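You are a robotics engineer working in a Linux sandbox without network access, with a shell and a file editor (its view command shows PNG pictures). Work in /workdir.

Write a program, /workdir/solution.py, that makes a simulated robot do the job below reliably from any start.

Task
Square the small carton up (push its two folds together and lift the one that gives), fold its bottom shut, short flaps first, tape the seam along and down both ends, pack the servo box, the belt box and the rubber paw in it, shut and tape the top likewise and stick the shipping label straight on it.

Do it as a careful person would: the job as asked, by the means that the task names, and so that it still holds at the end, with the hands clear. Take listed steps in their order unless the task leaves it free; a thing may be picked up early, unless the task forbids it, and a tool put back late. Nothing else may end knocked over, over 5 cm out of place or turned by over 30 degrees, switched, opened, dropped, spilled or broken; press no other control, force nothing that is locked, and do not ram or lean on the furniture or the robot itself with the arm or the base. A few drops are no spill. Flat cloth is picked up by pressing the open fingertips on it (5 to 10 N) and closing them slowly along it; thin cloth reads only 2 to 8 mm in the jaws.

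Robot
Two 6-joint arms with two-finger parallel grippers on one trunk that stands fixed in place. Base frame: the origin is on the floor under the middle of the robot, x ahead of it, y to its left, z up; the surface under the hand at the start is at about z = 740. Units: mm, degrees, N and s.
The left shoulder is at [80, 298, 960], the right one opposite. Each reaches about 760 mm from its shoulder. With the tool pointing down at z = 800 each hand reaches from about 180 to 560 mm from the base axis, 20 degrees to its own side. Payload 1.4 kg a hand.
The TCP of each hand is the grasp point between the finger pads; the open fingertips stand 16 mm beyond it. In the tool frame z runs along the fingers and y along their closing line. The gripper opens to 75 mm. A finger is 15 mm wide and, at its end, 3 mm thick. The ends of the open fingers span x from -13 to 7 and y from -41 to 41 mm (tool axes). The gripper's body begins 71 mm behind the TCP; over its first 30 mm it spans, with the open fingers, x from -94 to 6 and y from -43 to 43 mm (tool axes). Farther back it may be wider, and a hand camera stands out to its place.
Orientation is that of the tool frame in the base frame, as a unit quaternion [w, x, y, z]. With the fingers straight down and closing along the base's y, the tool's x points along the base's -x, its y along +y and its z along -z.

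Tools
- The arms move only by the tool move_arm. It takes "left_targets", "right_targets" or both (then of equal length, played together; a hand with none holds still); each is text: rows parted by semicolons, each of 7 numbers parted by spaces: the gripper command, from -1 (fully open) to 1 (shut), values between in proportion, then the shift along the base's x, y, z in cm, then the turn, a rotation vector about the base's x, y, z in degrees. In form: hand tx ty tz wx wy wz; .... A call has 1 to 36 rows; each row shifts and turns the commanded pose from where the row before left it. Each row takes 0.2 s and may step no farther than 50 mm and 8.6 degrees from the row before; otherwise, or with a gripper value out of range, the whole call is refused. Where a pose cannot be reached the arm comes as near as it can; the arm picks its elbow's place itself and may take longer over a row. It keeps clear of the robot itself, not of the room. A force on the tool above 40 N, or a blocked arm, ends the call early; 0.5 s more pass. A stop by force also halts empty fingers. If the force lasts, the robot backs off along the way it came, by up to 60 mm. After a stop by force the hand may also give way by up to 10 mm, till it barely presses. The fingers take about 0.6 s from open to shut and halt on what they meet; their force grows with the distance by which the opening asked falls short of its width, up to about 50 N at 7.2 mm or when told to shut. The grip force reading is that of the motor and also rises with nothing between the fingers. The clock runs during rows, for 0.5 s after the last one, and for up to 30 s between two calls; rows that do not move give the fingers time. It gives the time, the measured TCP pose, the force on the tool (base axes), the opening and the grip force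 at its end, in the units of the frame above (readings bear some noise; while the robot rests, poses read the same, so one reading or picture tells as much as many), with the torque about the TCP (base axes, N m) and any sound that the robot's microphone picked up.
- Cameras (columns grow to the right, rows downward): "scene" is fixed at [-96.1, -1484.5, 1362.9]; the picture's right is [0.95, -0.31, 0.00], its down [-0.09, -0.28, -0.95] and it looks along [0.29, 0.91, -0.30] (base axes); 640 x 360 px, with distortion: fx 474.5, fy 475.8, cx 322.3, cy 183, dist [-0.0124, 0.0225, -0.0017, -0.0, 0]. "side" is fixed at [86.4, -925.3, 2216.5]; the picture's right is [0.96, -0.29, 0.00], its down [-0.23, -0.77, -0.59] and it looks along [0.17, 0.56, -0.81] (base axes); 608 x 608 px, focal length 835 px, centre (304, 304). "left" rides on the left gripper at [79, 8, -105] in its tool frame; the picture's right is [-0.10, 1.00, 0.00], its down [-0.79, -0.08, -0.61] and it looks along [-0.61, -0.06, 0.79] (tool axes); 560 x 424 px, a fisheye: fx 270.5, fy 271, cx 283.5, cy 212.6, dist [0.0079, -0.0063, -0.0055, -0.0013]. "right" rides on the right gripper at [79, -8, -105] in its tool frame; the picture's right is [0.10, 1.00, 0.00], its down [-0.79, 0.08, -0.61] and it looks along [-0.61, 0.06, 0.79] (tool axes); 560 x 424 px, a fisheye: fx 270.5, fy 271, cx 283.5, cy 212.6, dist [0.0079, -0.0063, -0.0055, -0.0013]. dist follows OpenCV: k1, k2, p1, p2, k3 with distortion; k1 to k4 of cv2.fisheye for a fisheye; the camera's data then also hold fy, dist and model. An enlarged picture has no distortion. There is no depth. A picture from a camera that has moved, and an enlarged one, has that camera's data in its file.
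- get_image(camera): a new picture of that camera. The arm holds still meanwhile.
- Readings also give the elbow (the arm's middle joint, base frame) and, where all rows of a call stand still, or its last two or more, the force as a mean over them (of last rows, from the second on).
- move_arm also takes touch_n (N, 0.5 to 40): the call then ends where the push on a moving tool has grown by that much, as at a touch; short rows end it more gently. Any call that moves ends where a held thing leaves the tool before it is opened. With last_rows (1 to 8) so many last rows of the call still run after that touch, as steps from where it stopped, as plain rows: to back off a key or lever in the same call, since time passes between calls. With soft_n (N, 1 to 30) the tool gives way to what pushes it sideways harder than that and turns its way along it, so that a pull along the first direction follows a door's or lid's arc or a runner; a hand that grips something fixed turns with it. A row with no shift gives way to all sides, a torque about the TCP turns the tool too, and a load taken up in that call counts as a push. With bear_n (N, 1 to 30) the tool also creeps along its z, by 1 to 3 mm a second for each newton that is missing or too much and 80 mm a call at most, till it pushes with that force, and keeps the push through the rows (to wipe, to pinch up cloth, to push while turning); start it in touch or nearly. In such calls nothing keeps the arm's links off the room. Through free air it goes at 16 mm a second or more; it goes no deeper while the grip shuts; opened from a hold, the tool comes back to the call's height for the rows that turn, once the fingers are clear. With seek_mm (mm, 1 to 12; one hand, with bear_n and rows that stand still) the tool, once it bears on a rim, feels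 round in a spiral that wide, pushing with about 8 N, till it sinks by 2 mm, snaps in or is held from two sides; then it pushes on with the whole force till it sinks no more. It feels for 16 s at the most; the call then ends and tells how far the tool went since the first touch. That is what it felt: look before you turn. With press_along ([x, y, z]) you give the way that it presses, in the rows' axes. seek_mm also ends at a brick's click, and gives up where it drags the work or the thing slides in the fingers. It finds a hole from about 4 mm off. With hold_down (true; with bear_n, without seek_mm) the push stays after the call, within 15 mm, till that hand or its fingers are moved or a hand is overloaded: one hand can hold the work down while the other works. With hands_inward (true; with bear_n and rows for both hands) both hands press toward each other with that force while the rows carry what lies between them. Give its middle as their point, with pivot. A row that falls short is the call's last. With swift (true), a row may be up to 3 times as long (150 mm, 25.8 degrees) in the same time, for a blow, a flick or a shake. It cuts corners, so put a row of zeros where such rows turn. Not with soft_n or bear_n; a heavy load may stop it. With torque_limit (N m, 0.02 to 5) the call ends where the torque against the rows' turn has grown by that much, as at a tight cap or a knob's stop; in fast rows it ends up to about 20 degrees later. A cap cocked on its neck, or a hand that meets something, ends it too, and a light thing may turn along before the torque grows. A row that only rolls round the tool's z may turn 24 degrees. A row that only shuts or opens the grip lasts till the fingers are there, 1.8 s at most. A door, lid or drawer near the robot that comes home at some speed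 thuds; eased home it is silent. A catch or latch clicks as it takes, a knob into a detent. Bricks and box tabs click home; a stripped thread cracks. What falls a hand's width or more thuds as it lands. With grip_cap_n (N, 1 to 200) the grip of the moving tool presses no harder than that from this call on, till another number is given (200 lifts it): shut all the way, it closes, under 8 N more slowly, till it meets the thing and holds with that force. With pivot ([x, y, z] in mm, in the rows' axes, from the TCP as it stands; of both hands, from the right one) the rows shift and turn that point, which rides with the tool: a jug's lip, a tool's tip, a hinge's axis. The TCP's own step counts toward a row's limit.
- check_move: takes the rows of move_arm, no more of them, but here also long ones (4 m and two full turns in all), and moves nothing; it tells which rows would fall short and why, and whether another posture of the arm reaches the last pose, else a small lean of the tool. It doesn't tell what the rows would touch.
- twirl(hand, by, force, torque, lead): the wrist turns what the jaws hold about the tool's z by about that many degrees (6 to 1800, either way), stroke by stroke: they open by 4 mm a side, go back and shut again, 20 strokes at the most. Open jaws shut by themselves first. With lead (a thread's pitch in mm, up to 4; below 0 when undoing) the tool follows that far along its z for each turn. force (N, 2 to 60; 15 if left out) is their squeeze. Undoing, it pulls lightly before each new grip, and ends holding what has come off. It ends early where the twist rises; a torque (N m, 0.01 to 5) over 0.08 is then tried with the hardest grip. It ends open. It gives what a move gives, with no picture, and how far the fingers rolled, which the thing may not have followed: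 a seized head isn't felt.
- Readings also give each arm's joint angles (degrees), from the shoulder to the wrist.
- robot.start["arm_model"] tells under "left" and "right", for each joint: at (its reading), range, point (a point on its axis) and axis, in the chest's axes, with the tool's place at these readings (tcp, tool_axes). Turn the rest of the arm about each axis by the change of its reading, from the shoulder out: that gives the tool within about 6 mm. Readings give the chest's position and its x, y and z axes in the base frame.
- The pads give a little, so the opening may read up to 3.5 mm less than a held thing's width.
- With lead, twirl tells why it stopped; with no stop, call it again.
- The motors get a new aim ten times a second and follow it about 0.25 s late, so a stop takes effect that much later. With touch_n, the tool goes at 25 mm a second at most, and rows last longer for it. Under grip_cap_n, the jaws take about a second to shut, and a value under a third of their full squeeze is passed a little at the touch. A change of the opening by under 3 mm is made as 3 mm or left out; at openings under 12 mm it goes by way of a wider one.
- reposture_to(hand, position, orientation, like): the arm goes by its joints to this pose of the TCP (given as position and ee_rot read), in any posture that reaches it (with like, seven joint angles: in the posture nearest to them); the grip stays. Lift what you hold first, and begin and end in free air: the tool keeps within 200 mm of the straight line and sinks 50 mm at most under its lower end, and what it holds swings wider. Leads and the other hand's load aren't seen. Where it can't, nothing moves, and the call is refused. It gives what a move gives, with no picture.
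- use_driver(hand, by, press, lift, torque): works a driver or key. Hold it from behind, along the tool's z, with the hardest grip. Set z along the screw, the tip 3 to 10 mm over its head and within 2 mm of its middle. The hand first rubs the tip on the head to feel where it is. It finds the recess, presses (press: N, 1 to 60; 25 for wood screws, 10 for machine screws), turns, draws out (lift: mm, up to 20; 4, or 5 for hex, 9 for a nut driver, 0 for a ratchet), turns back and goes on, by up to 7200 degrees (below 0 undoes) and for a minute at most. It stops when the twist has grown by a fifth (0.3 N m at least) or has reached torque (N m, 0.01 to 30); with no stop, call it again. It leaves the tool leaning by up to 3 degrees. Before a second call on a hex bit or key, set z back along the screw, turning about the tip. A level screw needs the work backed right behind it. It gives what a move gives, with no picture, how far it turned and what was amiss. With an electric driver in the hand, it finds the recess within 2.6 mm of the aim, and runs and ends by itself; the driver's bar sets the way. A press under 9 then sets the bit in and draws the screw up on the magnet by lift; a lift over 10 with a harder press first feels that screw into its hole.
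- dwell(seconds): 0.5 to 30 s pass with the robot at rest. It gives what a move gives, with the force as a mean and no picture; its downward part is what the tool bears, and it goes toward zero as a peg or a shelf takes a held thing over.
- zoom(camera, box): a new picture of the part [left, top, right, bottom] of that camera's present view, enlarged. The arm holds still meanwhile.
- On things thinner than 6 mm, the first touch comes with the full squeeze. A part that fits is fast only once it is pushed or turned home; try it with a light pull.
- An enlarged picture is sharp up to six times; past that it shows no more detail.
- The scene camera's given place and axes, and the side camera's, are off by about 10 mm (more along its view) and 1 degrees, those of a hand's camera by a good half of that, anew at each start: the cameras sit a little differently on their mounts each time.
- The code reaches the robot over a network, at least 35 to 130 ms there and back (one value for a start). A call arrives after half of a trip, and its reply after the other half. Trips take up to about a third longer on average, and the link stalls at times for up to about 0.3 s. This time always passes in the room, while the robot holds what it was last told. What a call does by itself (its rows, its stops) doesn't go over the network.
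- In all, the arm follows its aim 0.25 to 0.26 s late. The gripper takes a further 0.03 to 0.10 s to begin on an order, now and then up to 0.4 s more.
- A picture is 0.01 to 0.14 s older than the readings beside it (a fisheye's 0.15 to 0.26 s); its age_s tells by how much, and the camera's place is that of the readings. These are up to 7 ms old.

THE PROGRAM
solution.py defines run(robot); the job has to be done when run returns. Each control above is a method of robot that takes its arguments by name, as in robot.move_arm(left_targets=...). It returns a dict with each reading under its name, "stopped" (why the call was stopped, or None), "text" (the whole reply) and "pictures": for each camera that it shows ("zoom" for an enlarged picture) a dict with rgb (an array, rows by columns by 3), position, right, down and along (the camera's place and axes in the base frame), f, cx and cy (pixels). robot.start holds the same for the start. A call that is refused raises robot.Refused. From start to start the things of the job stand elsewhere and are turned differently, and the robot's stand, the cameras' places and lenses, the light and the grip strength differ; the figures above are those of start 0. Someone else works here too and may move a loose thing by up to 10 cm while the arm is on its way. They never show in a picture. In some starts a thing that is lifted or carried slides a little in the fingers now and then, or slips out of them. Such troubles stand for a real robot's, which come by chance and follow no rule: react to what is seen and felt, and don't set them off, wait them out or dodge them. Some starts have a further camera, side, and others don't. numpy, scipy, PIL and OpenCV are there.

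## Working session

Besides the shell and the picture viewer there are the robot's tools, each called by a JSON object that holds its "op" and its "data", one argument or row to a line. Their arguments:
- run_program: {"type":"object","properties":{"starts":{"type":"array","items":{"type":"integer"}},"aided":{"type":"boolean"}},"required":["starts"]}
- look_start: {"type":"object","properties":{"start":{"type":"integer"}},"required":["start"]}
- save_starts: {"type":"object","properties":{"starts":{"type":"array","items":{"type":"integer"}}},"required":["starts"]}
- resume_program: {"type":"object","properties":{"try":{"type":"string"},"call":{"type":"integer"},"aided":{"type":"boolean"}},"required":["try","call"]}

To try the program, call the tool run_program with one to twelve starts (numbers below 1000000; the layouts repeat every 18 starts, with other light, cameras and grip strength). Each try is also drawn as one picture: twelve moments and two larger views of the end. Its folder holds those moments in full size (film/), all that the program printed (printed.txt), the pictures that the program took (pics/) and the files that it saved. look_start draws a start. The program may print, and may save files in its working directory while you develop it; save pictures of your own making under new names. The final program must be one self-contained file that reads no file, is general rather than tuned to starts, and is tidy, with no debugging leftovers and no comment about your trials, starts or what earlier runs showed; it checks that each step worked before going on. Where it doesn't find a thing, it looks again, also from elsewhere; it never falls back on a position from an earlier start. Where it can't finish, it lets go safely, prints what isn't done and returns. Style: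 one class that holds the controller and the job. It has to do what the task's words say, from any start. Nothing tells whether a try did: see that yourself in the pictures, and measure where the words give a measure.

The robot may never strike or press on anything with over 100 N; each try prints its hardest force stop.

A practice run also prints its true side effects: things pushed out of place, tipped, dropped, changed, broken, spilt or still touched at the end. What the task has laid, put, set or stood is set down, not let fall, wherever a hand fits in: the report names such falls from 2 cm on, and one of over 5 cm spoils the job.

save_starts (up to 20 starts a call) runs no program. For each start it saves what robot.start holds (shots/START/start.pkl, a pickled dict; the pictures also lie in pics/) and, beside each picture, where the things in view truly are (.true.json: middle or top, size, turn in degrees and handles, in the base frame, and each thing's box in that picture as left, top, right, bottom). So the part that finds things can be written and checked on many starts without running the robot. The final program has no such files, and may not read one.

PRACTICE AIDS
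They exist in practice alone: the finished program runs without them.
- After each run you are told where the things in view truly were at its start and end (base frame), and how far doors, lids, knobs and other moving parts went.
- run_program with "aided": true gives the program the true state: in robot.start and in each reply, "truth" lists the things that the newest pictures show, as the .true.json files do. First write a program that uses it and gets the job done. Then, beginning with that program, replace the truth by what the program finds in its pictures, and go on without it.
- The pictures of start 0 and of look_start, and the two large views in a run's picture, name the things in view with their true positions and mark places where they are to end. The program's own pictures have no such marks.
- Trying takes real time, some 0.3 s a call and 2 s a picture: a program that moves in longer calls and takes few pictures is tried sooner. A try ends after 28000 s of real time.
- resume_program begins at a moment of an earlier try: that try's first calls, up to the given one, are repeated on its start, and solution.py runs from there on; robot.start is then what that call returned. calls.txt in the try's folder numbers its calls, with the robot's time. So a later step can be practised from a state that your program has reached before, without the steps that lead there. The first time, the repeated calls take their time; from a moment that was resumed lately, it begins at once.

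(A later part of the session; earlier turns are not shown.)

```bash
cd /workdir && sed -n 381,762p src/f_job.py
```

```text
        x, y, _ = at(frame, *slide + (77 + middle_height(self.carton)) * Y)
        self.clasp([np.r_[at(frame, *vec(0, 77, up) + share * slide + spin(X, -angle) @ vec(0, -134, height - 17)), yaw_of(frame)]
                    for angle, share, up in ((0, 0, 0), (10, 0, 0), (15, 0.5, 0), (21, 1, 0), (30, 1, -3), (42, 1, -3),
                                             (55, 1, -3), (70, 1, -3), (82, 1, 0), (90, 1, 0))],
                   42, Carton(x, y, yaw_of(frame), 180 - self.carton.wall, np.zeros(4), True, True))

    # ----------------------------------------------------------------------------------------------------- folding

    def flap_aims(self, flaps, angles, radii=56, pushes=0, sinks=2, ups=0):
        """Aims for the shut fingertips of both hands on opposite flaps; they push inward, or outward if pushes < 0."""
        aims, frame = {}, square_frame(self.carton)
        for hand, (flap, angle, radius, push, sink, up) in zip(HANDS, np.broadcast(flaps, angles, radii, pushes, sinks, ups)):
            hinge = crease(self.carton, flap)
            inward = hinge.R[:, 0]
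            if flaps == SHORT:
                side, lean = frame.R[:, 1], np.interp(angle, (0, 100), (15, 6))
                out, aside = np.interp(angle, (0, 80, 120, 150, 175), (11, 16, 11, 2, -7)), 1.3 * lean - 42
            else:
                side, lean, aside = frame.R[:, 0], 35 if hand == 'left' else -10, 0
                out = np.interp(angle, (-10, 0, 80), (0, 0, 12) if hand == 'left' else (8, 20, 30))
            normal = mix(inward, -Z, angle)
            point = hinge.p + radius * mix(Z, inward, angle) - sink * normal + aside * side + (1 + up) * Z
            R = jaw_axes(np.tan(np.radians(out)) * inward + np.tan(np.radians(lean)) * side - Z, inward, -side)
            aims[hand] = Aim(point, R, force=push * normal)
        return aims

    def bend(self, flaps, angles, radii, pushes, sinks=2):
        """Push two flaps to angles, and harder while a hand falls short."""
        aims = self.flap_aims(flaps, angles, radii, pushes, sinks)
        for _ in range(3):
            if max(miss @ unit(aims[hand].force) for hand, miss in self.drive(**aims).items()) < 5:
                return

    def leave_flaps(self, flaps, angles, radii, rest):
        """Let flaps spring back through the angles, take the hands away, and expect the flaps to rest at `rest`."""
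        for angle in angles:
            self.lag = {hand: lag / 2 for hand, lag in self.lag.items()}
            self.drive(gain=0, **self.flap_aims(flaps, angle, radii, sinks=12))
        self.drive(15, gain=0, **self.flap_aims(flaps, angles[-1], radii, sinks=25, ups=100 - np.array(radii)))
        folds = self.carton.flaps.copy()
        folds[list(flaps)] = rest
        self.carton = self.carton._replace(flaps=folds)

    def spread(self):
        """Bend the long flaps outward, so that the short ones pass between them."""
        self.opening = {hand: SHUT for hand in HANDS}
        self.travel(**self.flap_aims(LONG, 26, 46, sinks=-5, ups=55))
        for angle, push in ((26, 0), (5, 0), (-10, -5), (-20, -6.5), (-28, -6.5)):
            self.bend(LONG, angle, 46, push, -5)
        self.drive(gain=0, **self.flap_aims(LONG, 8, 46, sinks=-5))
        self.drive(15, gain=0, **self.flap_aims(LONG, 8, 46, sinks=-5, ups=60))
        self.carton = self.carton._replace(flaps=np.r_[self.carton.flaps[:2], -5, -5])

    def fold(self, flaps, which):
        """Fold one of two opposite flaps down.

        The carton is too light to stay put meanwhile, so the other hand backs it up: low on the other flap
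        while that is still stiff, else on the wall below it.
        """
        def pair(folding, backing):
            return np.roll([folding, backing], which)
        now, other = self.carton.flaps[np.roll(flaps, which)]
        brace, low = (12, 32) if other < 15 else (0, -12)
        radii, start, push = pair(62, low), pair(now - 22, 0), CREASE_MOMENTS[flaps[which]] / 62
        self.opening = {hand: SHUT for hand in HANDS}
        self.travel(**self.flap_aims(flaps, start, radii, sinks=pair(2, 26), ups=pair(50, 100 - low)))
        self.drive(gain=0.7, **self.flap_aims(flaps, start, radii, sinks=pair(2, 20)))
        self.bend(flaps, pair(now, 0), radii, 1)
        for angle in np.linspace(now, 87, 2 + int(80 - now) // 14)[1:]:
            self.bend(flaps, pair(angle, brace * min(1, 1.6 * cosd(angle))), radii, pair(push, push * cosd(angle)))
        self.wait(3)
        self.leave_flaps(flaps, [pair(angle, 0) for angle in (65, 42)], radii, pair(48, other))

    def overfold(self):
        """Fold both short flaps far into the carton, so that they spring back no farther than to level."""
        start = self.carton.flaps[:2].min()
        self.opening = {hand: SHUT for hand in HANDS}
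        self.travel(**self.flap_aims(SHORT, start - 18, 48, ups=50))
        self.drive(gain=0.7, **self.flap_aims(SHORT, start - 18, 48))
        for angle in [*np.linspace(start + 8, 150, 7), 162, 172]:
            self.bend(SHORT, angle, 48, np.interp(angle - start, (0, 40), (1, 6)) * np.interp(angle, (90, 120), (0.9, 0.7)))
        self.wait(3)
        self.leave_flaps(SHORT, (150, 130, 110, 85, 60), 48, 98)

    def fold_pair(self, flaps):
        for which, flap in enumerate(flaps):
            self.insist(lambda: self.carton.flaps[flap] > 36, lambda: self.fold(flaps, which))

    def fold_short_flaps(self):
        self.spread()
        self.fold_pair(SHORT)
        self.insist(lambda: self.carton.flaps[:2].min() > 88, self.overfold)

    def fold_long_flaps(self):
        self.turn_to(self.bench, TAPE_YAW - 3, 5)
        self.fold_pair(LONG)

    # ------------------------------------------------------------------------------------------------------ taping

    def press_shut(self):
        """Press both long flaps down with the left hand's two fingertips, and keep them so."""
        frame, top = square_frame(self.carton), top_of(self.carton)
        R = jaw_axes(way(frame, 0.7, 0, -1), frame.R[:, 1], -frame.R[:, 0])
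        self.opening['left'] = OPEN
        self.travel(left=Aim(at(frame, -40, 0, top + 80), R))
        self.settle(left=Aim(at(frame, -40, 0, top + 62), R))
        for height, force, opening in ((47, 0, OPEN), (30, 6, OPEN), (15, 10, 60), (5, 13, 38), (1, 15, 30)):
            self.opening['left'] = opening
            self.drive(gain=0.4, left=Aim(at(frame, -40, 0, top + height), R, force=-force * Z))
        self.carton = self.carton._replace(flaps=np.full(4, 90.0))

    def holding_aim(self, height, force=0):
        frame = square_frame(self.carton)
        return Aim(at(frame, -60, 55, top_of(self.carton) + height),
                   jaw_axes(way(frame, 0.45, -0.8, -1), frame.R[:, 1], -frame.R[:, 0]), force=-force * Z)

    def hold_flap(self):
        """Hold the carton by pressing the left hand on a flap, clear of the seam."""
        self.opening['left'] = SHUT
        self.drive(15, gain=0, left=self.holding_aim(25))
        for height, force in ((10, 0), (1, 8), (1, 14)):
            self.drive(gain=0.4, left=self.holding_aim(height, force))

    def run_tape(self, held):
        """Roll the tape up the near end wall, along the seam and down the far wall, and cut it."""
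        frame, top = square_frame(self.carton), top_of(self.carton)

        def aim(x, z, lean, press=0, facing=0, drag=0):
            normal = frame.R @ mix(X, Z, facing)
            pose = Pose(at(frame, x, 0, top + z), frame.R @ spin(-Y, lean) @ stack(-Z, X, -Y))
            return self.gun_aim(held, pose, ROLLER, drag * frame.R @ mix(Z, -X, facing) - press * normal, 1, normal * bool(press))

        def roll(*where, step=5, gain=0.5, **how):
            self.drive(step, 4, gain, gain, right=aim(*where, **how))

        def stick(*where, **how):
            for press in (3, 5, 6, 7):
                roll(*where, press, **how)
                if 'rip' in self.heard:
                    break
            return press + 1
        self.travel(right=aim(165, 10, -5))
        held = self.gun_in_hand(held)
        for x, gain in ((145, 0.7), (135, 0.5), (130, 0.3)):
            roll(x, -30, -5, step=10, gain=gain)
        free = self.lag['right'][:3].copy()
        press = stick(120, -30, -5)
        if 'rip' not in self.heard:
            raise RuntimeError('the tape does not take hold')
        for z in (-21, -14):
            roll(118, z, -5, press, drag=1.5)
        roll(118, -7, -5, 2, gain=0)
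        self.lag['right'][:3] = free
        roll(114, 12, -5, gain=0, drag=1)
        roll(96, 12, -5, gain=0.3, facing=90, drag=1)
        roll(94, 7, -5, 9, 90, 1)
        roll(75, 7, -5, 9, 90, 2)
        self.withdraw('left', back=0, up=24)
        self.hold_flap()
        for x, lean in ((50, 8), (22, 20), (-8, 32), (-40, 42), (-70, 50), (-90, 52), (-100, 52)):
            roll(x, 7, lean, 9, 90, 2, step=8)
        self.lag['right'][:3] = free
        roll(-104, 11, 52, gain=0)
        roll(-130, 11, 52, gain=0.3, facing=90, drag=1)
        for x, z in ((-132, -15), (-128, -17)):
            roll(x, z, 52, gain=0.3, facing=180, drag=1)
        press = stick(-122, -18, 52, facing=180, drag=1)
        for z in (-33, -53):
            roll(-122, z, 52, press, 180, 2)
        for lean in range(47, 20, -5):
            roll(-122, -53, lean, 3, 180)
            if 'snap' in self.heard:
                break
        roll(-142, -50, lean, step=10, gain=0)
        self.withdraw('left', up=60)
        self.travel(left=HOME)
        roll(-150, 45, lean, step=12, gain=0)

    def tape(self):
        def once():
            self.park_gun()
            self.turn_to(self.bench, TAPE_YAW, 8)
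            self.press_shut()
            self.see_carton()
            self.take_gun(TAPE_GRIP, HOIST)
            self.drive(15, gain=0, right=[self.gun_at(TAPE_GRIP, *stage) for stage in
                                          ((self.gun, 5), (self.gun, 20), (HOIST, 20), (HOIST, 120))])
            self.run_tape(TAPE_GRIP)
            self.bring_gun_back(TAPE_GRIP, HOIST)
        self.sealed = False
        self.insist(lambda: self.sealed, once, lambda: (self.see_gun(), self.see_tape()), tries=4)

    # ----------------------------------------------------------------------------------------------------- packing

    def item_aim(self, frame, berth, height, tilt=0):
        """The aim that holds a thing `height` above where it would lie in this frame."""
        return Aim(at(frame, berth.offset, 0, 24 + height),
                   frame.R @ spin(X, tilt) @ spin(Y, berth.lean) @ axes(-Z, X), ZERO)

    def berth_way(self, berth):
        """Aims that lead from above the carton down between its flaps to a berth."""
        frame = square_frame(self.carton)
        return [self.item_aim(Pose(at(frame, berth.x, share * berth.y, BOARD - TABLE), frame.R), berth, height, share * berth.tilt)
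                for height, share in ((200, 0.3), (128, 0.4), (78, 0.7), (38, 1), (0, 1))]

    def take_item(self, thing):
        """Grip a thing across its width, after a last look from close by. Returns the frame in which it lay."""
        berth, expected = BERTHS[thing.name], self.sights[thing.name]

        def turned_like(yaw):
            sight = self.sights[thing.name]
            return Pose(sight.p, spin(Z, yaw + (thing is not PAW) * wrap(yaw_of(sight) - yaw, 180)))

        def margin(frame):
            return min(margin_of('left', self.item_aim(frame, berth, height)) for height in (0, 110))
        frame = max(map(turned_like, range(0, 360, 20)), key=margin)
        self.opening['left'] = thing.size[1] + 26
        self.travel(left=self.item_aim(frame, berth, 110))
        self.settle(4, turn_gain=0.7, left=self.item_aim(frame, berth, 90))
        if not self.spot(self.picture('left'), thing, BOARD, expected.p, 25):
            raise RuntimeError(f'the {thing.name} is no longer where it was')
        frame = turned_like(yaw_of(frame))
        self.settle(turn_gain=0.7, left=self.item_aim(frame, berth, 42))
        self.settle(step=10, left=self.item_aim(frame, berth, 0))
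        if np.abs(self.grip('left', SHUT, grip_cap_n=22) + 1.5 - vec(*thing.size[1:])).min() > 6:
            raise RuntimeError(f'the {thing.name} is not in the jaws')
        spheres = local(self.item_aim(frame, berth, 0), at(frame, vec(-1, 0, 1) * (expected.size[0] / 2 - 20), 0, 16))
        self.carries('left', np.c_[spheres, np.full(3, 28)],
                     lambda: self.set_down([self.item_aim(frame, berth, height) for height in (110, 40, 0)]))
        self.drive(12, gain=0, left=[self.item_aim(frame, berth, height) for height in (10, 110)])

    def set_down(self, aims):
        """Lower what the left hand holds through these aims, let go of it at the last, and come up the same way."""
        self.travel(left=aims[0])
        self.settle(3, turn_gain=0.7, left=aims[0])
        for aim in aims[1:-1]:
            self.drive(gain=0.7, left=aim)
        self.drive(8, gain=0, left=aims[-1])
        self.carries('left', ())
        self.grip('left', self.width('left') + 13, grip_cap_n=200)
        self.drive(gain=0, left=aims[-2::-1])

    def is_packed(self, thing):
        return (np.abs(local(square_frame(self.carton), self.sights[thing.name].p)[:2]) < (LENGTH / 2, WIDTH / 2)).all()

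    def pack(self, thing):
        def put_in():
            berth, frame = BERTHS[thing.name], square_frame(self.carton)
            self.take_item(thing)
            self.set_down(self.berth_way(berth))
            self.sights[thing.name] = Sight(at(frame, berth.x, berth.y, 0), frame.R, thing.size)

        def look():
            self.see_thing(thing, BOARD, [vec(390, 250), vec(*self.carton[:2]), vec(420, 120), vec(430, 360), vec(340, 200)])
        self.travel(right=HOME)
        look()
        self.insist(lambda: self.is_packed(thing), put_in, look, tries=5)

    def pack_all(self):
        for thing in (SERVO, BELT, PAW):
            self.pack(thing)
            self.see_carton()

    # --------------------------------------------------------------------------------------------------- the label

    def label_aim(self, frame, x, z, pitch=30):
        return Aim(at(frame, x, 0, z), frame.R @ axes(mix(X, -Z, pitch), Y) @ spin(Y, self.slant))

    def label_place(self):
        frame = square_frame(self.carton)
        return Pose(at(frame, 0, LABEL_Y, top_of(self.carton)), frame.R)

    def choose_slant(self, frame):
        """Choose how slantwise to take the label, so that the arm keeps off its limits and off the carton."""
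        merits = {}
        for self.slant in range(-35, 21, 5):
            aims = [self.label_aim(frame, x, z) for x, z in ((-133, 95), (-75, 0), (-43, 0))]
            q, margins = zip(*[inverse('left', Pose(aim.p - aim.R @ TIP, aim.R)) for aim in aims])
            room = box_gap(carton_box(self.carton), *self.spheres('left', np.array(q))).min()
            merits[self.slant] = min(*margins, 10) + min(room, 30) / 2 - abs(self.slant) / 8
        self.slant = max(merits, key=merits.get)

    def take_label(self):
        """Pinch the end of the label that stands out over the feeder, and peel the label off."""
        frame = self.sights[LABEL.name]
        self.opening['left'] = 30
        self.choose_slant(frame)
        self.travel(left=self.label_aim(frame, -110, 85, 35))
        self.settle(3, turn_gain=0.7, left=self.label_aim(frame, -95, 25))
        frame = self.label_on_feeder(frame)
        if frame is None:
            raise RuntimeError('the label is no longer where it was')
        self.settle(1.5, turn_gain=0.7, left=self.label_aim(frame, -75, 0))
        self.settle(1.5, 8, 0.7, left=self.label_aim(frame, -43, 0))
        self.grip('left', SHUT)
        self.drive(6, gain=0, left=[self.label_aim(frame, x, z) for x, z in ((-47, 14), (-93, 45), (-133, 95))])
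        if self.label_on_feeder(frame):
            raise RuntimeError('the label has stayed on the feeder')
        hanging = at(frame, *vec([25, -18, -12], [25, 18, -12], [62, -18, -46], [62, 18, -46]).T)
        self.carries('left', np.c_[local(self.label_aim(frame, 0, 0), hanging) + TIP, np.full(4, 26)], self.lay_label)

    def lay_label(self):
        """Lay the label down from its hanging end on, press it on with the right hand, and rub it down."""
        place = self.label_place()
        R = axes(way(place, -0.3, 0.45, -1), -place.R[:, 0])

        def finger(x, y, z, force=0):
            return Aim(at(place, x, y, z), R, force=-force * Z)
        self.opening['right'] = SHUT
        self.travel(left=self.label_aim(place, -17, 105), right=finger(100, -20, 75))
        self.settle(1.5, turn_gain=0.8, left=self.label_aim(place, -17, 85))
        self.drive(8, turn_gain=0.5, left=self.label_aim(place, -17, 70))
        for angle in (36, 28, 18, 10, 4):
            self.drive(6, gain=0.4, left=self.label_aim(place, 57 - 99.5 * cosd(angle), 99.5 * sind(angle), min(30, 20 + angle / 2)))
        for x, z, force in ((25, 25, 0), (18, 8, 0), (18, 0, 6)):
            self.drive(gain=0.4 * (force == 0), right=finger(x, 0, z, force))
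        self.carries('left', ())
        self.sights[LABEL.name] = Sight(*place, LABEL.size)
        self.grip('left', 11)
        self.drive(6, gain=0, left=[self.label_aim(place, x, z, 22) for x, z in ((-62, 12), (-92, 37), (-110, 90))])
        self.travel(left=self.holding_aim(60))
        self.hold_flap()
        self.drive(12, gain=0, right=[finger(x, y, 0, 5) for x, y in
                                      ((-50, 0), (50, 0), (50, 27), (-50, 27), (-50, -27), (50, -27))])
        self.withdraw(*HANDS, back=0, up=70)

    def stick_label(self):
        def is_on():
            return norm(self.sights[LABEL.name].p - self.label_place().p) < 45

        def stick():
            self.turn_to(self.bench, WORK_YAW - 6, 6)
            self.take_label()
            self.lay_label()

        def look():
            self.see_carton()
            place = self.label_place().p
            if not (is_on() and any(self.spot(self.look('left', place, bearing, 75, 300), LABEL, place[2], place, 80)
                                    for bearing in (130, 200, 70))):
                self.see_thing(LABEL, FEEDER, places)
        places = [vec(560, 240), vec(600, 320), vec(540, 160)]
        self.see_thing(LABEL, FEEDER, places)
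        self.see_thing(LABEL, FEEDER, places)
        self.insist(is_on, stick, look, tries=4)
        skew = wrap(yaw_of(self.sights[LABEL.name]) - yaw_of(self.label_place()), 180)
        if abs(skew) > 6:
            raise RuntimeError(f'it sticks {abs(skew):.0f} degrees askew')

    # ----------------------------------------------------------------------------------------------------- the job

    def steps(self):
        def shut(end):
            return [(f'turn the carton to shut its {end}', lambda: self.turn_to(self.bench, WORK_YAW, 6)),
                    (f'fold the short flaps of the {end}', self.fold_short_flaps),
                    (f'fold the long flaps of the {end}', self.fold_long_flaps),
                    (f'tape the {end}', self.tape)]
        return [('survey the table', self.survey), ('lay the tape gun ready', self.park_gun),
                ('lay the flat carton out', self.lay_out), ('square the carton up', self.square_up),
                ('stand it on its top', self.stand_up), *shut('bottom'),
                ('tip the carton over', lambda: self.insist(lambda: self.carton.lying, self.tip_over)),
                ('stand it on its bottom', self.stand_up), ('turn it for packing', lambda: self.turn_to(self.dock, PACK_YAW, 5)),
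                ('pack the servo box, the belt box and the rubber paw', self.pack_all), *shut('top'),
                ('stick the label on', self.stick_label), ('put the tape gun back', self.return_gun)]

    def work(self):
        """Take the steps in their order. A step that fails is tried once more, after a fresh look."""
        steps = self.steps()
        for number, (_, step) in enumerate(steps):
            def again():
                if number:
                    self.see_gun()
                    self.see_carton()
                step()
            if not self.attempt(step) and (self.held or not self.attempt(again)):
                print(f'Not done: {"; ".join(name for name, _ in steps[number:])}.')
                return
        print('The carton is packed, taped and labelled.')


def run(robot):
    Packer(robot).work()
```

```bash
cd /workdir && cat src/e_see.py; cat dev.py devx.py
```

```text
    def climb(self, score, guess, spread, rounds, first=100):
        """Search around a guess for the numbers with the best score, narrowing in on the best of each round."""
        scatter = np.diag(np.square(spread))
        for size in [first] + [100] * (rounds - 1):
            tries = self.random.multivariate_normal(guess, scatter, size, check_valid='ignore')
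            best = tries[np.argsort(-score(tries))[:12]]
            if size > 100:
                guess, scatter = best[0], scatter * (30 / size) ** (2 / 3)
                continue
            scatter = 0.55 * scatter + 0.45 * (best - guess).T @ (best - guess) / len(best)
            guess = best.mean(0)
        return guess

    def colours(self, views, test):
        return [cv2.GaussianBlur(np.where(view.clear > 0, test(view.tint - self.wood[view.hand]), 0).astype(np.float32),
                                 (0, 0), 2) for view in views]

    def fine_fit(self, views, shape, guess, spread):
        """Where, near a guess, a shape's edges lie on the views' edges, and how well from 0 to 1."""
        found, spread = guess, np.array(spread, float)
        for blur, share in ((4, 1), (2, 0.4), (1, 0.15)):
            score = edge_score(views, blurred_edges(views, blur), shape, found)[0]
            found = self.climb(lambda tries: np.log(score(tries) + 1e-6)
                               - 0.003 * np.square((tries - guess) / (spread + 1e-6)).sum(-1), found, share * spread, 8)
        return found, score(found[None])[0]

    def table_tints(self, views):
        """Learn the table's tint in each camera, and return the table top as all views agree on it."""
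        cells = stack(MAP_X[:, None], MAP_Y, TABLE)
        layers = []
        for hand in HANDS:
            seen = []
            for view in (view for view in views if view.hand == hand):
                uv = project(view, cells)
                steep = (sample(view.clear, uv) == 255) & (unit(view.p - cells)[..., 2] > 0.4)
                seen.append(np.ma.array(sample(view.tint, uv), mask=np.repeat(~steep[..., None], 3, -1)))
            tints = np.ma.median(np.ma.array(seen), 0)[:, :, 1:].compressed().reshape(-1, 2)
            warm = tints[tints.sum(1) > np.percentile(tints.sum(1), 40)]
            self.wood[hand] = np.r_[0, np.median(warm, 0)]
            for _ in range(8):
                self.wood[hand][1:] = tints[norm(tints - self.wood[hand][1:]) < 0.05].mean(0)
            layers += [layer - self.wood[hand] for layer in seen]
        return np.ma.median(np.ma.array(layers), 0).filled(-1)

    def map_table(self, tints):
        """From the table's tints, map how far each place is from its near and right edges and from what stands on it."""
        cells = stack(MAP_X[:, None], MAP_Y, TABLE)
        bare = (norm(tints[..., 1:]) < 0.09) | (looks_card(tints) > 0) & (tints[..., 1] > -0.5)

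        def inside(corner, points):
            return local(on_table(*corner), points)[..., :2].min(-1)

        def cover(corners):
            return np.array([(np.clip(inside(corner, cells[::2, ::2]), -5, 5) * (bare[::2, ::2] - 0.4)).sum() for corner in corners])
        self.edge_room = inside(self.climb(cover, vec(270, -650, 0), [60, 80, 4], 10), cells).astype(np.float32)
        gun = cdist(cells.reshape(-1, 3), at(gun_frame(*self.gun), *GUN_SPHERES[:, :2].T, 0)) < GUN_SPHERES[:, 3] + 45
        things = (self.edge_room > 15) & ~bare & ~gun.any(1).reshape(bare.shape)
        things = cv2.morphologyEx(things.astype(np.uint8), cv2.MORPH_OPEN, np.ones((3, 3)))
        self.free_room = distances(1 - things) - distances(things)

    def find_leaflet(self, points):
        """The leaflet that leans behind the work, as a box: the plane on which most of the raised features lie."""
        points = points[(points[:, 2] > TABLE + 35) & (points[:, 2] < TABLE + 280) & (np.abs(points[:, 0] - 750) < 250)]
        turns = grid(np.arange(-40, 41), np.arange(25, 48))
        normals = mix(-heading(turns[:, 0]), Z, turns[:, 1])
        depths = np.sort(normals @ points.T, axis=1)
        counts = np.array([np.searchsorted(row, row + 6) - np.arange(len(row)) for row in depths])
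        best, first = np.unravel_index(counts.argmax(), counts.shape)
        R = axes(normals[best], Y)
        on_it = (points @ R)[np.abs(points @ normals[best] - depths[best, first] - 3) < 4]
        low, high = np.percentile(on_it[:, 0], (3, 97))
        return Box(R @ vec((low + high) / 2, np.median(on_it[:, 1]), np.median(on_it[:, 2]) - 50), R,
                   vec((high - low) / 2 + 70, 230, 50))

    def scan_flaps(self, views, shape, numbers, expected):
        """Try each flap at every angle. A flap that the views say little about stays as expected."""
        maps = blurred_edges(views, 1.5)

        def evidence(guess):
            score, count = edge_score(views, maps, shape, guess)
            return count * (score(guess[None])[0] - 0.13) - np.minimum(np.abs(guess[4:] - expected) / 6, 3).sum()
        for flap in LONG + SHORT:
            angles = np.arange(-70 if flap in LONG else -25, 111, 5)
            tries = np.tile(numbers, (1 + len(angles), 1))
            tries[1:, 4 + flap] = angles
            numbers = max(tries, key=evidence)
        return numbers

    def fit_parts(self, views, carton):
        """The carton as it fits best near a guess, and its score, which is low if any one view disagrees."""
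        shape, guess = carton_shape(carton), carton_numbers(carton)
        for _ in range(3):
            found, score = self.fine_fit(views, shape, guess, leeway(carton))
            guess = found if carton.lying or carton.taped else self.scan_flaps(views, shape, found, carton.flaps)
            if np.abs(guess - found).max() < 8:
                break
        each = [edge_score([view], blurred_edges([view], 1), shape, found) for view in views]
        return (Carton(*found[:4], found[4:], *carton[5:]),
                min([score] + [1.5 * own(found[None])[0] for own, count in each if count > 60]))

    def search_carton(self, views, brown, carton, reach):
        """The carton at the best of several likely places, about `reach` around a guess."""
        shape, guess, spread = carton_shape(carton), carton_numbers(carton), leeway(carton) * (np.arange(8) < 4)
        edges, colour = edge_score(views, blurred_edges(views, 4), shape, guess)[0], colour_score(views, brown, shape, guess)
        tries = guess + self.random.normal(size=(reach // 4, 500, 8)) * spread * np.r_[np.full(3, reach / 12), np.full(5, 1.8)]
        scores = np.concatenate([edges(batch) * np.maximum(colour(batch), 0) ** 2 for batch in tries])
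        seeds = distinct(np.concatenate(tries)[np.argsort(-scores)[:200]], (20, 20, 9, 9))
        fits = [self.fine_fit(views, shape, seed, spread) for seed in seeds[:2 + reach // 12]]
        return Carton(*max(fits, key=lambda fit: fit[1])[0][:4], *carton[4:])

    def fit_carton(self, views, search=True):
        """Fit the carton to views: as expected, around that, far around, and as last seen. Returns the score."""
        brown = self.colours(views, looks_brown)
        for view, image in zip(views, brown):
            view.edges = {0: np.array(edge_maps(view)) * cv2.dilate(np.float32(image > 0), np.ones((7, 7)))}
        found, score = self.fit_parts(views, self.carton)
        for guess, reach, enough in ((self.carton, 20, 0.33), (self.carton, 60, 0.25), (self.last_seen or self.carton, 60, 0.23)):
            if search and score < enough:
                other = self.search_carton(views, brown, guess, reach)
                if norm((carton_numbers(other) - carton_numbers(found))[:4]) > 5:
                    other, other_score = self.fit_parts(views, other)
                    found, score = (other, other_score) if other_score > (1 + reach / 500) * score else (found, score)
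        if score > SURE:
            self.carton = self.last_seen = found
        return score

    def see_carton(self):
        """Look at the carton with the free hands, and from other sides if that leaves doubt. Returns the views."""
        box, hands = carton_box(self.carton), [hand for hand in HANDS if not self.busy[hand]]
        for swing, distance in ((0, 380), (30, 420), (-25, 440), (10, 400)):
            for hand in hands:
                self.face(hand, at(box, 0, 0, 0.4 * box.half[2]), SIDE[hand] * (swing - 132), 55, distance)
            views = [self.picture(hand) for hand in hands]
            if self.fit_carton(views) > SURE:
                return views
        raise RuntimeError('the carton is not to be seen')

    def see_tape(self):
        """Look whether tape runs along the seam of the shut carton and down both of its end walls."""
        self.carton = self.carton._replace(flaps=np.full(4, 90.0), taped=True)
        views = self.see_carton()
        frame, top = square_frame(self.carton), top_of(self.carton)

        def shown(runs):
            return np.array([tape_shown(view, self.carton, runs) for view in views])
        if not self.carton.taped or (shown(np.linspace(-100, 100, 9)).max(0) > 0).sum() < 7:
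            self.carton = self.carton._replace(taped=False)
            self.fit_carton(views)
        self.sealed = self.carton.taped
        for hand, bearings in (('left', (180, 205)), ('right', (-50, -35))):
            runs = SIDE[hand] * (LENGTH / 2 + CARD + vec(15, 30))
            for bearing in bearings:
                if self.sealed and shown(runs).max(0).min() < 1:
                    wall = at(frame, SIDE[hand] * LENGTH / 2, 0, top - 20)
                    views.append(self.look(hand, wall, yaw_of(frame) + bearing, 40, 260))
            self.sealed = self.sealed and shown(runs).max(0).min() > 0

    def spot(self, view, thing, base, near, within):
        """Note where a view shows a thing that lies at this height near a point, and tell whether it does."""
        length, width, height = thing.size
        best = 1.2
        for size in [thing.size] + [(length, height, width)] * (thing.corners is block_corners and height > 0):
            fits = blobs_like(view, thing, size, base, view.tint - self.wood[view.hand])
            quality = np.maximum(1 - fits[:, 3] / 3.5, 0) * (norm(fits[:, :2] - near[:2]) < within)
            votes = ((cdist(fits[:, :2], fits[:, :2]) < 8) @ quality + quality) * (1 if size == thing.size else 0.7)
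            if votes.max() > best:
                best, (x, y, yaw, _) = votes.max(), fits[votes.argmax()]
                self.sights[thing.name] = Sight(vec(x, y, base), spin(Z, yaw), size)
        return best > 1.2

    def see_thing(self, thing, base, places):
        """Look for a thing where it should be, and then at the given places."""
        known = [self.sights[thing.name].p] if thing.name in self.sights else []
        for number, place in enumerate(2 * known + places):
            place = np.r_[place[:2], base]
            if self.spot(self.look('left', place, 150 + 70 * (number % 2), 80, 350), thing, base, place, 200):
                return
        raise RuntimeError(f'the {thing.name} is not to be seen')

    def label_on_feeder(self, near):
        """The label's frame as the left camera sees it from close by, or None if it does not lie there."""
        view = self.picture('left')
        (x, y, _, height), score = self.fine_fit([view], standing(LABEL_SHEET),
                                                 np.r_[near.p[:2], yaw_of(near), near.p[2] - TABLE], [7, 7, 1, 7])
        frame = Pose(vec(x, y, TABLE + height), near.R)
        on_it, beside = (np.median(sample(view.tint, project(view, at(frame, *grid((0, 15, 30, 45), across, 0).T)))[:, 0])
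                         for across in ((-25, 0, 25), (46, 52)))
        return frame if score > 0.35 and on_it > beside + 0.4 else None

    def redness(self, views, roll):
        """A function that tells for rows of x, y and yaw how well the gun's red parts lie on red, from -1 to 1."""
        red_parts = blocks(*GUN_RED[:1] if roll else GUN_RED)
        return colour_score(views, self.colours(views, looks_red), resting(red_parts, roll), ZERO)

    def gun_guesses(self, views, roll):
        """Places at which the gun, rolled so far, would have its handle on something red."""
        handle = at(gun_frame(0, 0, 0, roll), *HANDLE)
        points = np.vstack([on_level(view, np.argwhere(red > 0.5)[:, ::-1], handle[2])
                            for view, red in zip(views, self.colours(views, looks_red))])
        yaws = self.random.uniform(-180, 180, 4000)
        points = self.random.choice([HOIST[:3], *points[norm(points[:, :2] - (450, -350)) < 450]], len(yaws))
        tries = np.c_[(points - spin(Z, yaws) @ handle)[:, :2], yaws]
        tries = tries[np.argsort(-self.redness(views, roll)(tries))[:150]]
        return [np.r_[guess, roll] for guess in distinct(tries, (15, 15, 10))[:8]]

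    def gun_evidence(self, views, guess):
        """How much speaks for the gun near a guess, and its place."""
        shape = resting(GUN, guess[3])
        found, score = self.fine_fit(views, shape, guess[:3], [10, 10, 4])
        count = edge_score(views, blurred_edges(views, 1), shape, found)[1]
        return count * (score - 0.12) * (self.redness(views, guess[3])(found[None])[0] > 0), np.r_[found, guess[3]]

    def fit_gun(self, views, guesses):
        """Fit the gun to views from the best of some guesses, and tell whether it is there."""
        evidence, found = max((self.gun_evidence(views, guess) for guess in guesses), key=lambda fit: fit[0])
        if evidence > 5:
            self.gun = found
        return evidence > 5

    def search_gun(self, views):
        return self.fit_gun(views, [self.gun, *[guess for roll in (0, -90, 90) for guess in self.gun_guesses(views, roll)]])

    def see_gun(self):
        """Look for the gun where it should be, and else all over the table. If it has moved, look twice."""
        for y in (None, -480, -250, -20):
            if y is None or self.search_gun([self.look('right', vec(470, y, TABLE), 180, 70, 420)]):
                views = []
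                for bearing in (180, 110, -110):
                    expected = self.gun
                    views.append(self.look('right', at(gun_frame(*self.gun), 0, 0, 30), bearing, 72, 370))
                    if not self.search_gun(views):
                        break
                    if gun_gap(self.gun, expected) < 30:
                        return
        raise RuntimeError('the tape gun is not to be seen')

    def gun_in_hand(self, held):
        """Where the gun really sits in the jaws, from the hand's own camera."""
        view, tool, hub = self.picture('right', show_load=True), self.pose('right'), at(held, *HUB + 26 * Z)

        def slipped(guess):
            R = spin(Y, guess[..., 2])
            return Pose(hub + stack(guess[..., 0], 0, guess[..., 1]) + R @ (held.p - hub), R @ held.R)

        def shape(guess):
            pose = slipped(guess)
            return placed(GUN, tool.p + pose.p @ tool.R.T, tool.R @ pose.R)
        found, score = max((self.fine_fit([view], shape, seed, [7, 7, 1.5]) for seed in grid((-10, 5), (0, 15, 30), 0)),
                           key=lambda fit: fit[1])
        if score < 0.3 or norm(found[:2]) > 20:
            raise RuntimeError('the tape gun has slid in the jaws')
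        return slipped(found)


# ======================= development wrapper (never part of the final program) =======================
import base64, pickle, time, traceback, zlib
np.set_printoptions(precision=1, suppress=True, linewidth=200)
def enc(o):
    if isinstance(o, tuple) and hasattr(o, '_fields'): return {'__nt': type(o).__name__, 'v': [enc(x) for x in o]}
    if isinstance(o, SimpleNamespace): return {'__ns': enc(vars(o))}
    if isinstance(o, dict): return {k: enc(v) for k, v in o.items()}
    if isinstance(o, (list, tuple)): return type(o)(enc(x) for x in o)
    return o
def dec(o):
    if isinstance(o, dict):
        if '__nt' in o: return globals()[o['__nt']](*[dec(x) for x in o['v']])
        if '__ns' in o: return SimpleNamespace(**dec(o['__ns']))
        return {k: dec(v) for k, v in o.items()}
    if isinstance(o, (list, tuple)): return type(o)(dec(x) for x in o)
    return o
def dump(name, o):
    with open(name, 'ab') as f: pickle.dump(enc(o), f)
class Proxy:
    def __init__(s, robot): s.r = robot; s.start = robot.start; s.Refused = robot.Refused; s.n = 0; s.truth = {}; s.fresh = []; s.up(robot.start); s.tag = ''
    def up(s, r):
        if r.get('truth') is not None:
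            s.fresh = r['truth']
            for t in r['truth']: s.truth[t['name'].replace('small carton ', '')] = t
    def __getattr__(s, name):
        def call(**k):
            r = getattr(s.r, name)(**k); s.n += 1; s.up(r); s.last = r
            dump('calls.pk', dict(n=s.n, name=name, tag=s.tag, args=k, reply={a: b for a, b in r.items() if a not in ('pictures', 'truth')}))
            return r
        return call
def note(*a):
    with open('notes.txt', 'a') as f: print(*a, file=f)
class Base(Packer):
    def __init__(s, robot):
        robot = Proxy(robot)
        if 'right_position' not in robot.start: robot.start = robot.r.dwell(seconds=0.5); extra = 1
        else: extra = 0
        super().__init__(robot); s.index = 0
        if OPT.get('state'):
            st = dec(pickle.loads(zlib.decompress(base64.b64decode(OPT['state'])))); robot.n = st.pop('_n') + extra; robot.truth = st.pop('_truth'); s.__dict__.update(st); s.held = {}; vars(s).pop('put_back', 0)
    def save(s, name):
        st = {k: v for k, v in vars(s).items() if k not in ('robot', 'views', 'points', 'held')}; st['reading'] = {k: v for k, v in s.reading.items() if k not in ('pictures', 'truth')}
        st['_n'] = s.robot.n; st['_truth'] = s.robot.truth; dump(f'state_{name}.pk', st)
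    def picture(s, hand, **k):
        v = super().picture(hand, **k)
        dump('views.pk', dict(n=s.robot.n, tag=s.robot.tag, view={k: x for k, x in vars(v).items() if k not in ('rgb', 'tint', 'edges')} | {'clear': cv2.imencode('.png', v.clear)[1]}, truth=s.robot.fresh, carton=s.carton)); v.n = s.robot.n
        return v
    def shot(s, name, target=None, w=100, cam='scene'):
        """a debugging picture from a fixed camera"""
        if OPT.get('dry'): return
        if 'fixed' not in vars(s): s.fixed = {}
        if cam not in s.fixed: s.fixed[cam] = {k: v for k, v in s.robot.get_image(camera=cam)['pictures'][cam].items() if k != 'rgb'}
        c = s.fixed[cam]; d = (vec(420, -70, 850) if target is None else target) - c['position']; W, H = (640, 360) if cam == 'scene' else (608, 608)
        u = vec(d @ c['right'], d @ c['down']) / (d @ c['along']) * c['f'] + (c['cx'], c['cy']); w = min(W / 2, w * c['f'] / (d @ c['along']) * 3.3); b = np.r_[u - (w, w * H / W), u + (w, w * H / W)]
        b[[0, 2]] += max(0, -b[0]) - max(0, b[2] - W); b[[1, 3]] += max(0, -b[1]) - max(0, b[3] - H)
        cv2.imwrite(f'{s.robot.n:03d}_{name}.jpg', s.robot.zoom(camera=cam, box=[int(x) for x in np.clip(b, 0, [W, H, W, H])])['pictures']['zoom']['rgb'][:, :, ::-1]); note(s.robot.n, name, s.true_line())
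    def true_line(s):
        T = s.robot.truth; g = lambda k: round(T[k]['now']) if k in T else '?'; c = T.get('small carton', {})
        return f"wall {g('left wall')} " + ' '.join(e[0] + ' ' + ' '.join(str(g(f'{w} {e} flap')) for w in ('left', 'right', 'front', 'back')) for e in ('bottom', 'top')) + f" {c.get('centre')} {c.get('yaw')} {c.get('tilt')}"
    def steps(s):
        def wrapped(i, name, step):
            def go():
                s.robot.tag = name; s.index = i; s.save(str(i)); note(f'== {i} {name} call {s.robot.n} t {s.reading["time"]} cpu {time.process_time():.0f}')
                try: return step()
                except BaseException: note(traceback.format_exc()); raise
            return go
        L = [(n, wrapped(i, n, f)) for i, (n, f) in enumerate(super().steps())]
        s.end = min(len(L), OPT.get('to', 99) + 1)
        return L[s.index:s.end]
def true_numbers(T, c):
    """the carton's numbers from truth, for the posture that c claims"""
    t = T['small carton']; g = lambda k: T[k]['now'] if k in T else np.nan
    a = next((v for v in (g('left wall'), g('right wall'), 180 - g('back wall')) if not np.isnan(v)), 90); F = on_table(*t['centre'][:2], t['yaw'])
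    if not c.shut: p = at(F, 76 * cosd(a), 0 if c.lying else 76.75 * sind(a), 0); fl = [g(f'{w} bottom flap') for w in ('left', 'right', 'front', 'back')]
    else: a = 180 - a; p = at(F, -76 * cosd(a), 0 if c.lying else -76.75 * sind(a), 0); fl = [g(f'{w} top flap') for w in ('left', 'right', 'back', 'front')]
    return np.r_[p[:2], t['yaw'], a, fl]
def fmt(a): return ' '.join(f'{x:.0f}' for x in a)
class Dev(Base):
    def calibrate(s, views):
        points = super().calibrate(views); dump('survey.pk', dict(errors=s.errors, points=points, poses=[(v.n, v.p, v.R) for v in views])); return points
    def take_stock(s, *a):
        super().take_stock(*a); note('bench', s.bench, 'gun', s.gun, 'carton', fmt(s.carton[:3]))
    def fit_carton(s, views, *a, **k):
        before = s.carton; t = time.process_time(); score = super().fit_carton(views, *a, **k); n = carton_numbers(s.carton)
        dump('fits.pk', dict(views=[v.n for v in views], before=before, after=s.carton, score=score, truth=dict(s.robot.truth), tag=s.robot.tag, wood=s.wood))
        tr = f' true {fmt(true_numbers(s.robot.truth, s.carton))} z {s.robot.truth["small carton"]["centre"][2]:.0f}' if 'small carton' in s.robot.truth else ''
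        note(s.robot.n, f'  carton {score:.2f} guess {fmt(carton_numbers(before))} fit {fmt(n)}{tr} {time.process_time() - t:.1f}s'); return score
    def fit_gun(s, views, *a):
        ok = super().fit_gun(views, *a); t = s.robot.truth.get('red tape gun'); note(s.robot.n, '  gun', ok, fmt(s.gun), t and (t['centre'], t['yaw'], t['tilt'])); return ok
    def gun_in_hand(s, held):
        h = super().gun_in_hand(held); note(s.robot.n, '  in hand', h.p - held.p, rotvec(h.R @ held.R.T), h is held); return h
    def drive(s, *a, **k):
        try: m = super().drive(*a, **k)
        except BaseException as e:
            with open('moves.txt', 'a') as f: print(s.robot.n, 'FAILED', e, file=f)
            raise
        with open('moves.txt', 'a') as f:
            fr = sys._getframe(1); fr = fr.f_back if fr.f_code.co_name in ('settle', 'roll', 'swing') else fr
            print(s.robot.n, fr.f_code.co_name, *[f"| {h[0]} at {fmt(at(s.pose(h), *(k[h][-1] if isinstance(k[h], list) else k[h]).tip))} miss {fmt(m[h])} lag {fmt(s.lag[h])} F {fmt(s.reading[h + '_wrist_force'])} w {s.width(h):.1f}" for h in m], s.heard, file=f)
        return m
    def steps(s):
        def shown(i, name, step):
            def go():
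                try: step()
                finally:
                    if OPT.get('shots', 1): s.shot(f's{s.index}')
            return go
        return [(n, shown(i, n, f)) for i, (n, f) in enumerate(super().steps())]
import sys
_Dev = Dev
class Dev(_Dev):
    def spot(s, view, thing, base, near, within):
        ok = super().spot(view, thing, base, near, within); t = s.robot.truth.get(thing.name.replace('label', 'shipping label')); g = s.sights.get(thing.name)
        note(s.robot.n, '  spot', thing.name, ok, ok and f'{fmt(g.p)} {yaw_of(g):.1f} {g.size}', t and (t['centre'], t['yaw'], t['tilt'])); return ok
    def see_tape(s):
        super().see_tape(); note(s.robot.n, '  tape seen', s.carton.taped, s.sealed)
    def let_go(s):
        note(s.robot.n, '  TROUBLE', str(sys.exc_info()[1])[:150], [f.name for f in traceback.extract_tb(sys.exc_info()[2]) if f.name not in ('go', 'drive', 'play', '<lambda>', 'insist')][-3:]); super().let_go()
```

```bash
cd /workdir && cat src/b_math.py
```

```text
# ---------------------------------------------------------------------------------------------------- geometry

def vec(*values):
    return np.array(values, float)


def stack(*parts):
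    """Join arrays of like or broadcastable shape along a new last axis."""
    return np.stack(np.broadcast_arrays(*parts), -1).astype(float)


def norm(v):
    return np.linalg.norm(v, axis=-1)


def unit(v):
    return v / (norm(v)[..., None] + 1e-12)


def dot(a, b):
    return (a * b).sum(-1)


def sind(angle):
    return np.sin(np.radians(angle))


def cosd(angle):
    return np.cos(np.radians(angle))


def atand(y, x):
    return np.degrees(np.arctan2(y, x))


def wrap(angle, period=360):
    return (angle + period / 2) % period - period / 2


def heading(angle):
    return stack(cosd(angle), sind(angle), 0)


def mix(a, b, angle):
    """The direction that lies `angle` from a toward b, which is square to it."""
    return cosd(angle)[..., None] * a + sind(angle)[..., None] * b


def spin(axis, angle):
    return turned(np.outer(angle, unit(axis))).reshape(np.shape(angle) + (3, 3))


def turned(rotation_vector):
    return Rotation.from_rotvec(rotation_vector, degrees=True).as_matrix()


def rotvec(R):
    return Rotation.from_matrix(R).as_rotvec(degrees=True)


def axes(z, x):
    """The orientation with this z axis whose x axis is nearest to x."""
    z = unit(z)
    x = unit(x - z * dot(x, z)[..., None])
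    return stack(x, np.cross(z, x), z)


def jaw_axes(z, closing, camera_side):
    """The tool orientation with its fingers along z, closing along that line, the camera toward that side."""
    x = np.cross(closing, z)
    return axes(z, x if x @ camera_side > 0 else -x)


def on_table(x, y, yaw):
    return Pose(vec(x, y, TABLE), spin(Z, yaw))


def at(frame, x, y, z):
    return frame.p + stack(x, y, z) @ frame.R.T


def way(frame, x, y, z):
    return frame.R @ vec(x, y, z)


def local(frame, points):
    return (points - frame.p) @ frame.R


def yaw_of(frame):
    return atand(frame.R[1, 0], frame.R[0, 0])


def grid(*ranges):
    """All combinations of the given values, one in each row."""
    return stack(*np.meshgrid(*ranges, indexing='ij')).reshape(-1, len(ranges))


def distinct(rows, scale):
    """The rows whose first numbers differ by more than the scale from those of all rows that were kept before."""
    kept = []
    for row in rows:
        if all(norm((row - other)[:len(scale)] / scale) > 1 for other in kept):
            kept.append(row)
    return kept


def box_gap(box, centres, radii):
    """How far the nearest of some spheres is from a box."""
    beyond = np.abs(local(box, centres)) - box.half
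    return (norm(np.maximum(beyond, 0)) + np.minimum(beyond.max(-1), 0) - radii).min(-1)


# -------------------------------------------------------------------------------------------------- kinematics

def forward(hand, q):
    """The tool's pose and each joint's place and axis at the joint angles q, for one posture or many."""
    side = SIDE[hand]
    turn, shoulder, elbow, pitch, swing, roll = np.moveaxis(np.asarray(q, float), -1, 0)
    out, across = heading(side * turn), heading(side * turn + 90)
    first = SHOULDER[hand] + 0 * out
    second = first + SHOULDER_LINK * out
    third = second + UPPER_ARM * mix(Z, out, shoulder)
    fourth = third + FOREARM * mix(Z, out, shoulder + elbow - ELBOW_BEND)
    last_link = mix(Z, out, shoulder + elbow + pitch)
    wrist = fourth + WRIST_LINK * last_link
    hinge = np.cross(across, last_link)
    z = mix(last_link, across, side * (90 - swing))
    x = mix(hinge, np.cross(z, hinge), side * roll)
    R = stack(x, np.cross(z, x), z)
    places = np.stack([first, second, third, fourth, wrist, wrist], -2)
    directions = np.stack([side * Z + 0 * out, across, across, across, side * hinge, side * z], -2)
    return Pose(wrist + R @ WRIST_TO_TCP, R), places, directions


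def inverse(hand, pose):
    """The joint angles for one tool pose or many, and the degrees that are left to the nearest limit."""
    side = SIDE[hand]
    x, z = pose.R[..., 0], pose.R[..., 2]
    wrist = pose.p - pose.R @ WRIST_TO_TCP - SHOULDER[hand]
    turn = atand(wrist[..., 1], wrist[..., 0])
    out, across = heading(turn), heading(turn + 90)
    slope = atand(dot(z, out), z[..., 2]) % 360
    last_link = mix(Z, out, slope)
    span = wrist - WRIST_LINK * last_link - SHOULDER_LINK * out
    cosine = (dot(span, span) - UPPER_ARM ** 2 - FOREARM ** 2) / (2 * UPPER_ARM * FOREARM)
    bend = np.degrees(np.arccos(np.clip(cosine, -1, 1)))
    shoulder = atand(dot(span, out), span[..., 2]) - atand(FOREARM * sind(bend), UPPER_ARM + FOREARM * cosd(bend))
    hinge = np.cross(across, last_link)
    q = stack(side * turn, shoulder, bend + ELBOW_BEND, slope - shoulder - bend - ELBOW_BEND,
              90 - side * atand(dot(z, across), dot(z, last_link)), side * atand(dot(np.cross(hinge, x), z), dot(hinge, x)))
    margin = np.minimum(q - JOINT_RANGE[:, 0], JOINT_RANGE[:, 1] - q).min(-1)
    return q, margin - 500 * np.maximum(cosine - 1, 0)


def margin_of(hand, aim):
    return inverse(hand, Pose(aim.p - aim.R @ aim.tip, aim.R))[1]


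def shifted(hand, pose, change):
    """The pose that results when the joints turn by change(tool pose, joint places, joint axes)."""
    q = inverse(hand, pose)[0]
    before, places, directions = forward(hand, q)
    after = forward(hand, q + change(before, places, directions))[0]
    return Pose(pose.p + after.p - before.p, after.R @ before.R.T @ pose.R)


def droop(tool, places, directions):
    """The degrees by which each joint gives under the arm's own weight, unseen by its motor."""
    centres = [places[1:3].mean(0), places[2:4].mean(0), places[3], places[4], at(tool, -44, 0, -100)]
    moments = np.cross(np.array(centres) - places[:, None], -9.81e-3 * Z)
    return PLAY * dot(np.triu(np.tile([1.0, 1.0, 0.4, 0.35, 0.8], (6, 1)), -1), dot(moments, directions[:, None]))


def loaded(hand, pose, point, force, moment):
    """The pose to command so that the soft arm, standing at `pose`, exerts a force at `point` and a moment."""
    def wind_up(_, places, directions):
        return np.degrees(dot(directions, np.cross(point - places, force) / 1000 + moment) / STIFFNESS)
    return shifted(hand, pose, wind_up)


def rows_text(opening, rows):
    """Rows of shifts in mm and turns in degrees, as the robot takes them."""
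    return '; '.join(' '.join(f'{value:.4f}' for value in (1 - 2 * opening / OPEN, *row[:3] / 10, *row[3:]))
                     for row in rows)


def arm_spheres(hand, q, opening, load=()):
    """Centres and radii of spheres that cover an arm, its hand and the load's spheres (in tool axes)."""
    tool, places, directions = forward(hand, q)
    fingers = [(x, side * (opening / 2 + y), z, r) for side in (-1, 1) for x, y, z, r in
               ((1, 2, 10, 7), (-3, 4, -5, 11), (-7, 8, -25, 16), (-8, 14, -50, 17), (-38, 10, -50, 17), (-66, 10, -64, 14))]
    body = [(x, y, -84, 22) for x in (-74, -44, -14) for y in (-30, 0, 30)]
    rest = [(-44, 0, -122, 34), (15, 0, -112, 12), (48, 0, -112, 12), (84, -8 * SIDE[hand], -112, 19)]
    held = np.array(fingers + body + rest + list(load), float)
    centres = [tool.p[..., None, :] + held[:, :3] @ np.swapaxes(tool.R, -1, -2)]
    for joint, count in ((1, 6), (2, 7), (3, 3)):
        share = np.linspace(0, 1, count)[:, None]
        centres.append((1 - share) * places[..., [joint], :] + share * places[..., [joint + 1], :])
    centres.append(places[..., [4], :] - 45 * SIDE[hand] * directions[..., [4], :])
    return np.concatenate(centres, -2), np.r_[held[:, 3], np.full(17, 38.0)]


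# ----------------------------------------------------------------------------------------------------- cameras

def distort(lens, angle):
    k, square = lens.dist, angle * angle
    return 1 + square * (k[0] + square * (k[1] + square * (k[2] + square * k[3])))


def pixels(lens, points):
    """Where a fisheye lens shows points that are given in its own axes."""
    radius = np.hypot(points[..., 0], points[..., 1]) + 1e-9
    angle = np.arctan2(radius, points[..., 2])
    return points[..., :2] * (angle * distort(lens, angle) / radius)[..., None] * lens.focal + lens.centre


def bearings(lens, uv):
    """The directions, in the camera's own axes, in which pixels look."""
    flat = (uv - lens.centre) / lens.focal
    angle = radius = norm(flat) + 1e-9
    for _ in range(6):
        angle = radius / distort(lens, angle)
    return stack(*np.moveaxis(flat, -1, 0) * np.sin(angle) / radius, np.cos(angle))


def project(view, points):
    return pixels(view, local(view, points))


def on_level(view, uv, height):
    """The points at the given height that pixels show."""
    rays = bearings(view, uv) @ view.R.T
    return view.p + rays * ((height - view.p[2]) / rays[..., 2:])


def sample(image, uv):
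    """An image's values at any array of pixel places; zero outside it."""
    flat = uv.reshape(-1, 2).astype(np.float32)
    padded = np.pad(flat, ((0, -len(flat) % 512), (0, 0))).reshape(-1, 512, 2)
    values = cv2.remap(image, padded, None, cv2.INTER_LINEAR)
    return values.reshape(-1, *image.shape[2:])[:len(flat)].reshape(uv.shape[:-1] + image.shape[2:])


def feature_tracks(views):
    """Lists of (view number, pixel) that show one and the same feature."""
    sift = cv2.SIFT_create(2000, contrastThreshold=0.012)
    found = []
    for view in views:
        keys, looks = sift.detectAndCompute(cv2.cvtColor(view.rgb, cv2.COLOR_RGB2GRAY), view.clear)
        uv = np.array([key.pt for key in keys]) - 0.25
        found.append((uv, np.sqrt(looks / looks.sum(1, keepdims=True)), bearings(view, uv)))
    parent = {}

    def root(item):
        while parent.setdefault(item, item) != item:
            item = parent[item]
        return item

    for i, (_, looks_i, rays_i) in enumerate(found):
        for j, (_, looks_j, rays_j) in enumerate(found[:i]):
            likeness = looks_i @ looks_j.T
            planes = np.cross(unit(views[i].p - views[j].p), rays_i @ views[i].R.T)
            likeness[np.abs(planes @ views[j].R @ rays_j.T) > 0.15] = 0
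            a, b = np.arange(len(likeness)), likeness.argmax(1)
            best, mutual = likeness[a, b], likeness.argmax(0)[b] == a
            likeness[a, b] = 0
            keep = mutual & (1 - best < 0.6 * (1 - likeness.max(1)))
            a, b = a[keep], b[keep]
            if len(a) < 12:
                continue
            agree = cv2.findEssentialMat(rays_i[a, :2] / rays_i[a, 2:], rays_j[b, :2] / rays_j[b, 2:], np.eye(3),
                                         cv2.RANSAC, 0.999, 1 / views[i].focal[0])[1]
            if agree is not None and agree.sum() >= 12:
                for m, n in zip(a[agree.ravel() > 0], b[agree.ravel() > 0]):
                    parent[root((i, m))] = root((j, n))
    tracks = {}
    for item in list(parent):
        tracks.setdefault(root(item), []).append(item)
    return [[(i, found[i][0][k]) for i, k in track] for track in tracks.values()
            if len({i for i, _ in track}) == len(track)]


def sum_by(index, values, count):
    total = np.zeros((count,) + values.shape[1:])
    np.add.at(total, index, values)
    return total


def triangulate(eyes, rays, point_of, count):
    """The points where bundles of rays meet, and which of them lie sensibly in front of their cameras."""
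    square = np.eye(3) - rays[:, :, None] * rays[:, None, :]
    points = np.linalg.solve(sum_by(point_of, square, count) + 1e-9 * np.eye(3),
                             sum_by(point_of, square @ eyes[..., None], count))[..., 0]
    seen = points[point_of] - eyes
    wrong = (dot(unit(seen), rays) < 0.95) | (norm(seen) < 120) | (norm(seen) > 4000)
    return points, np.bincount(point_of, wrong, count) == 0
```

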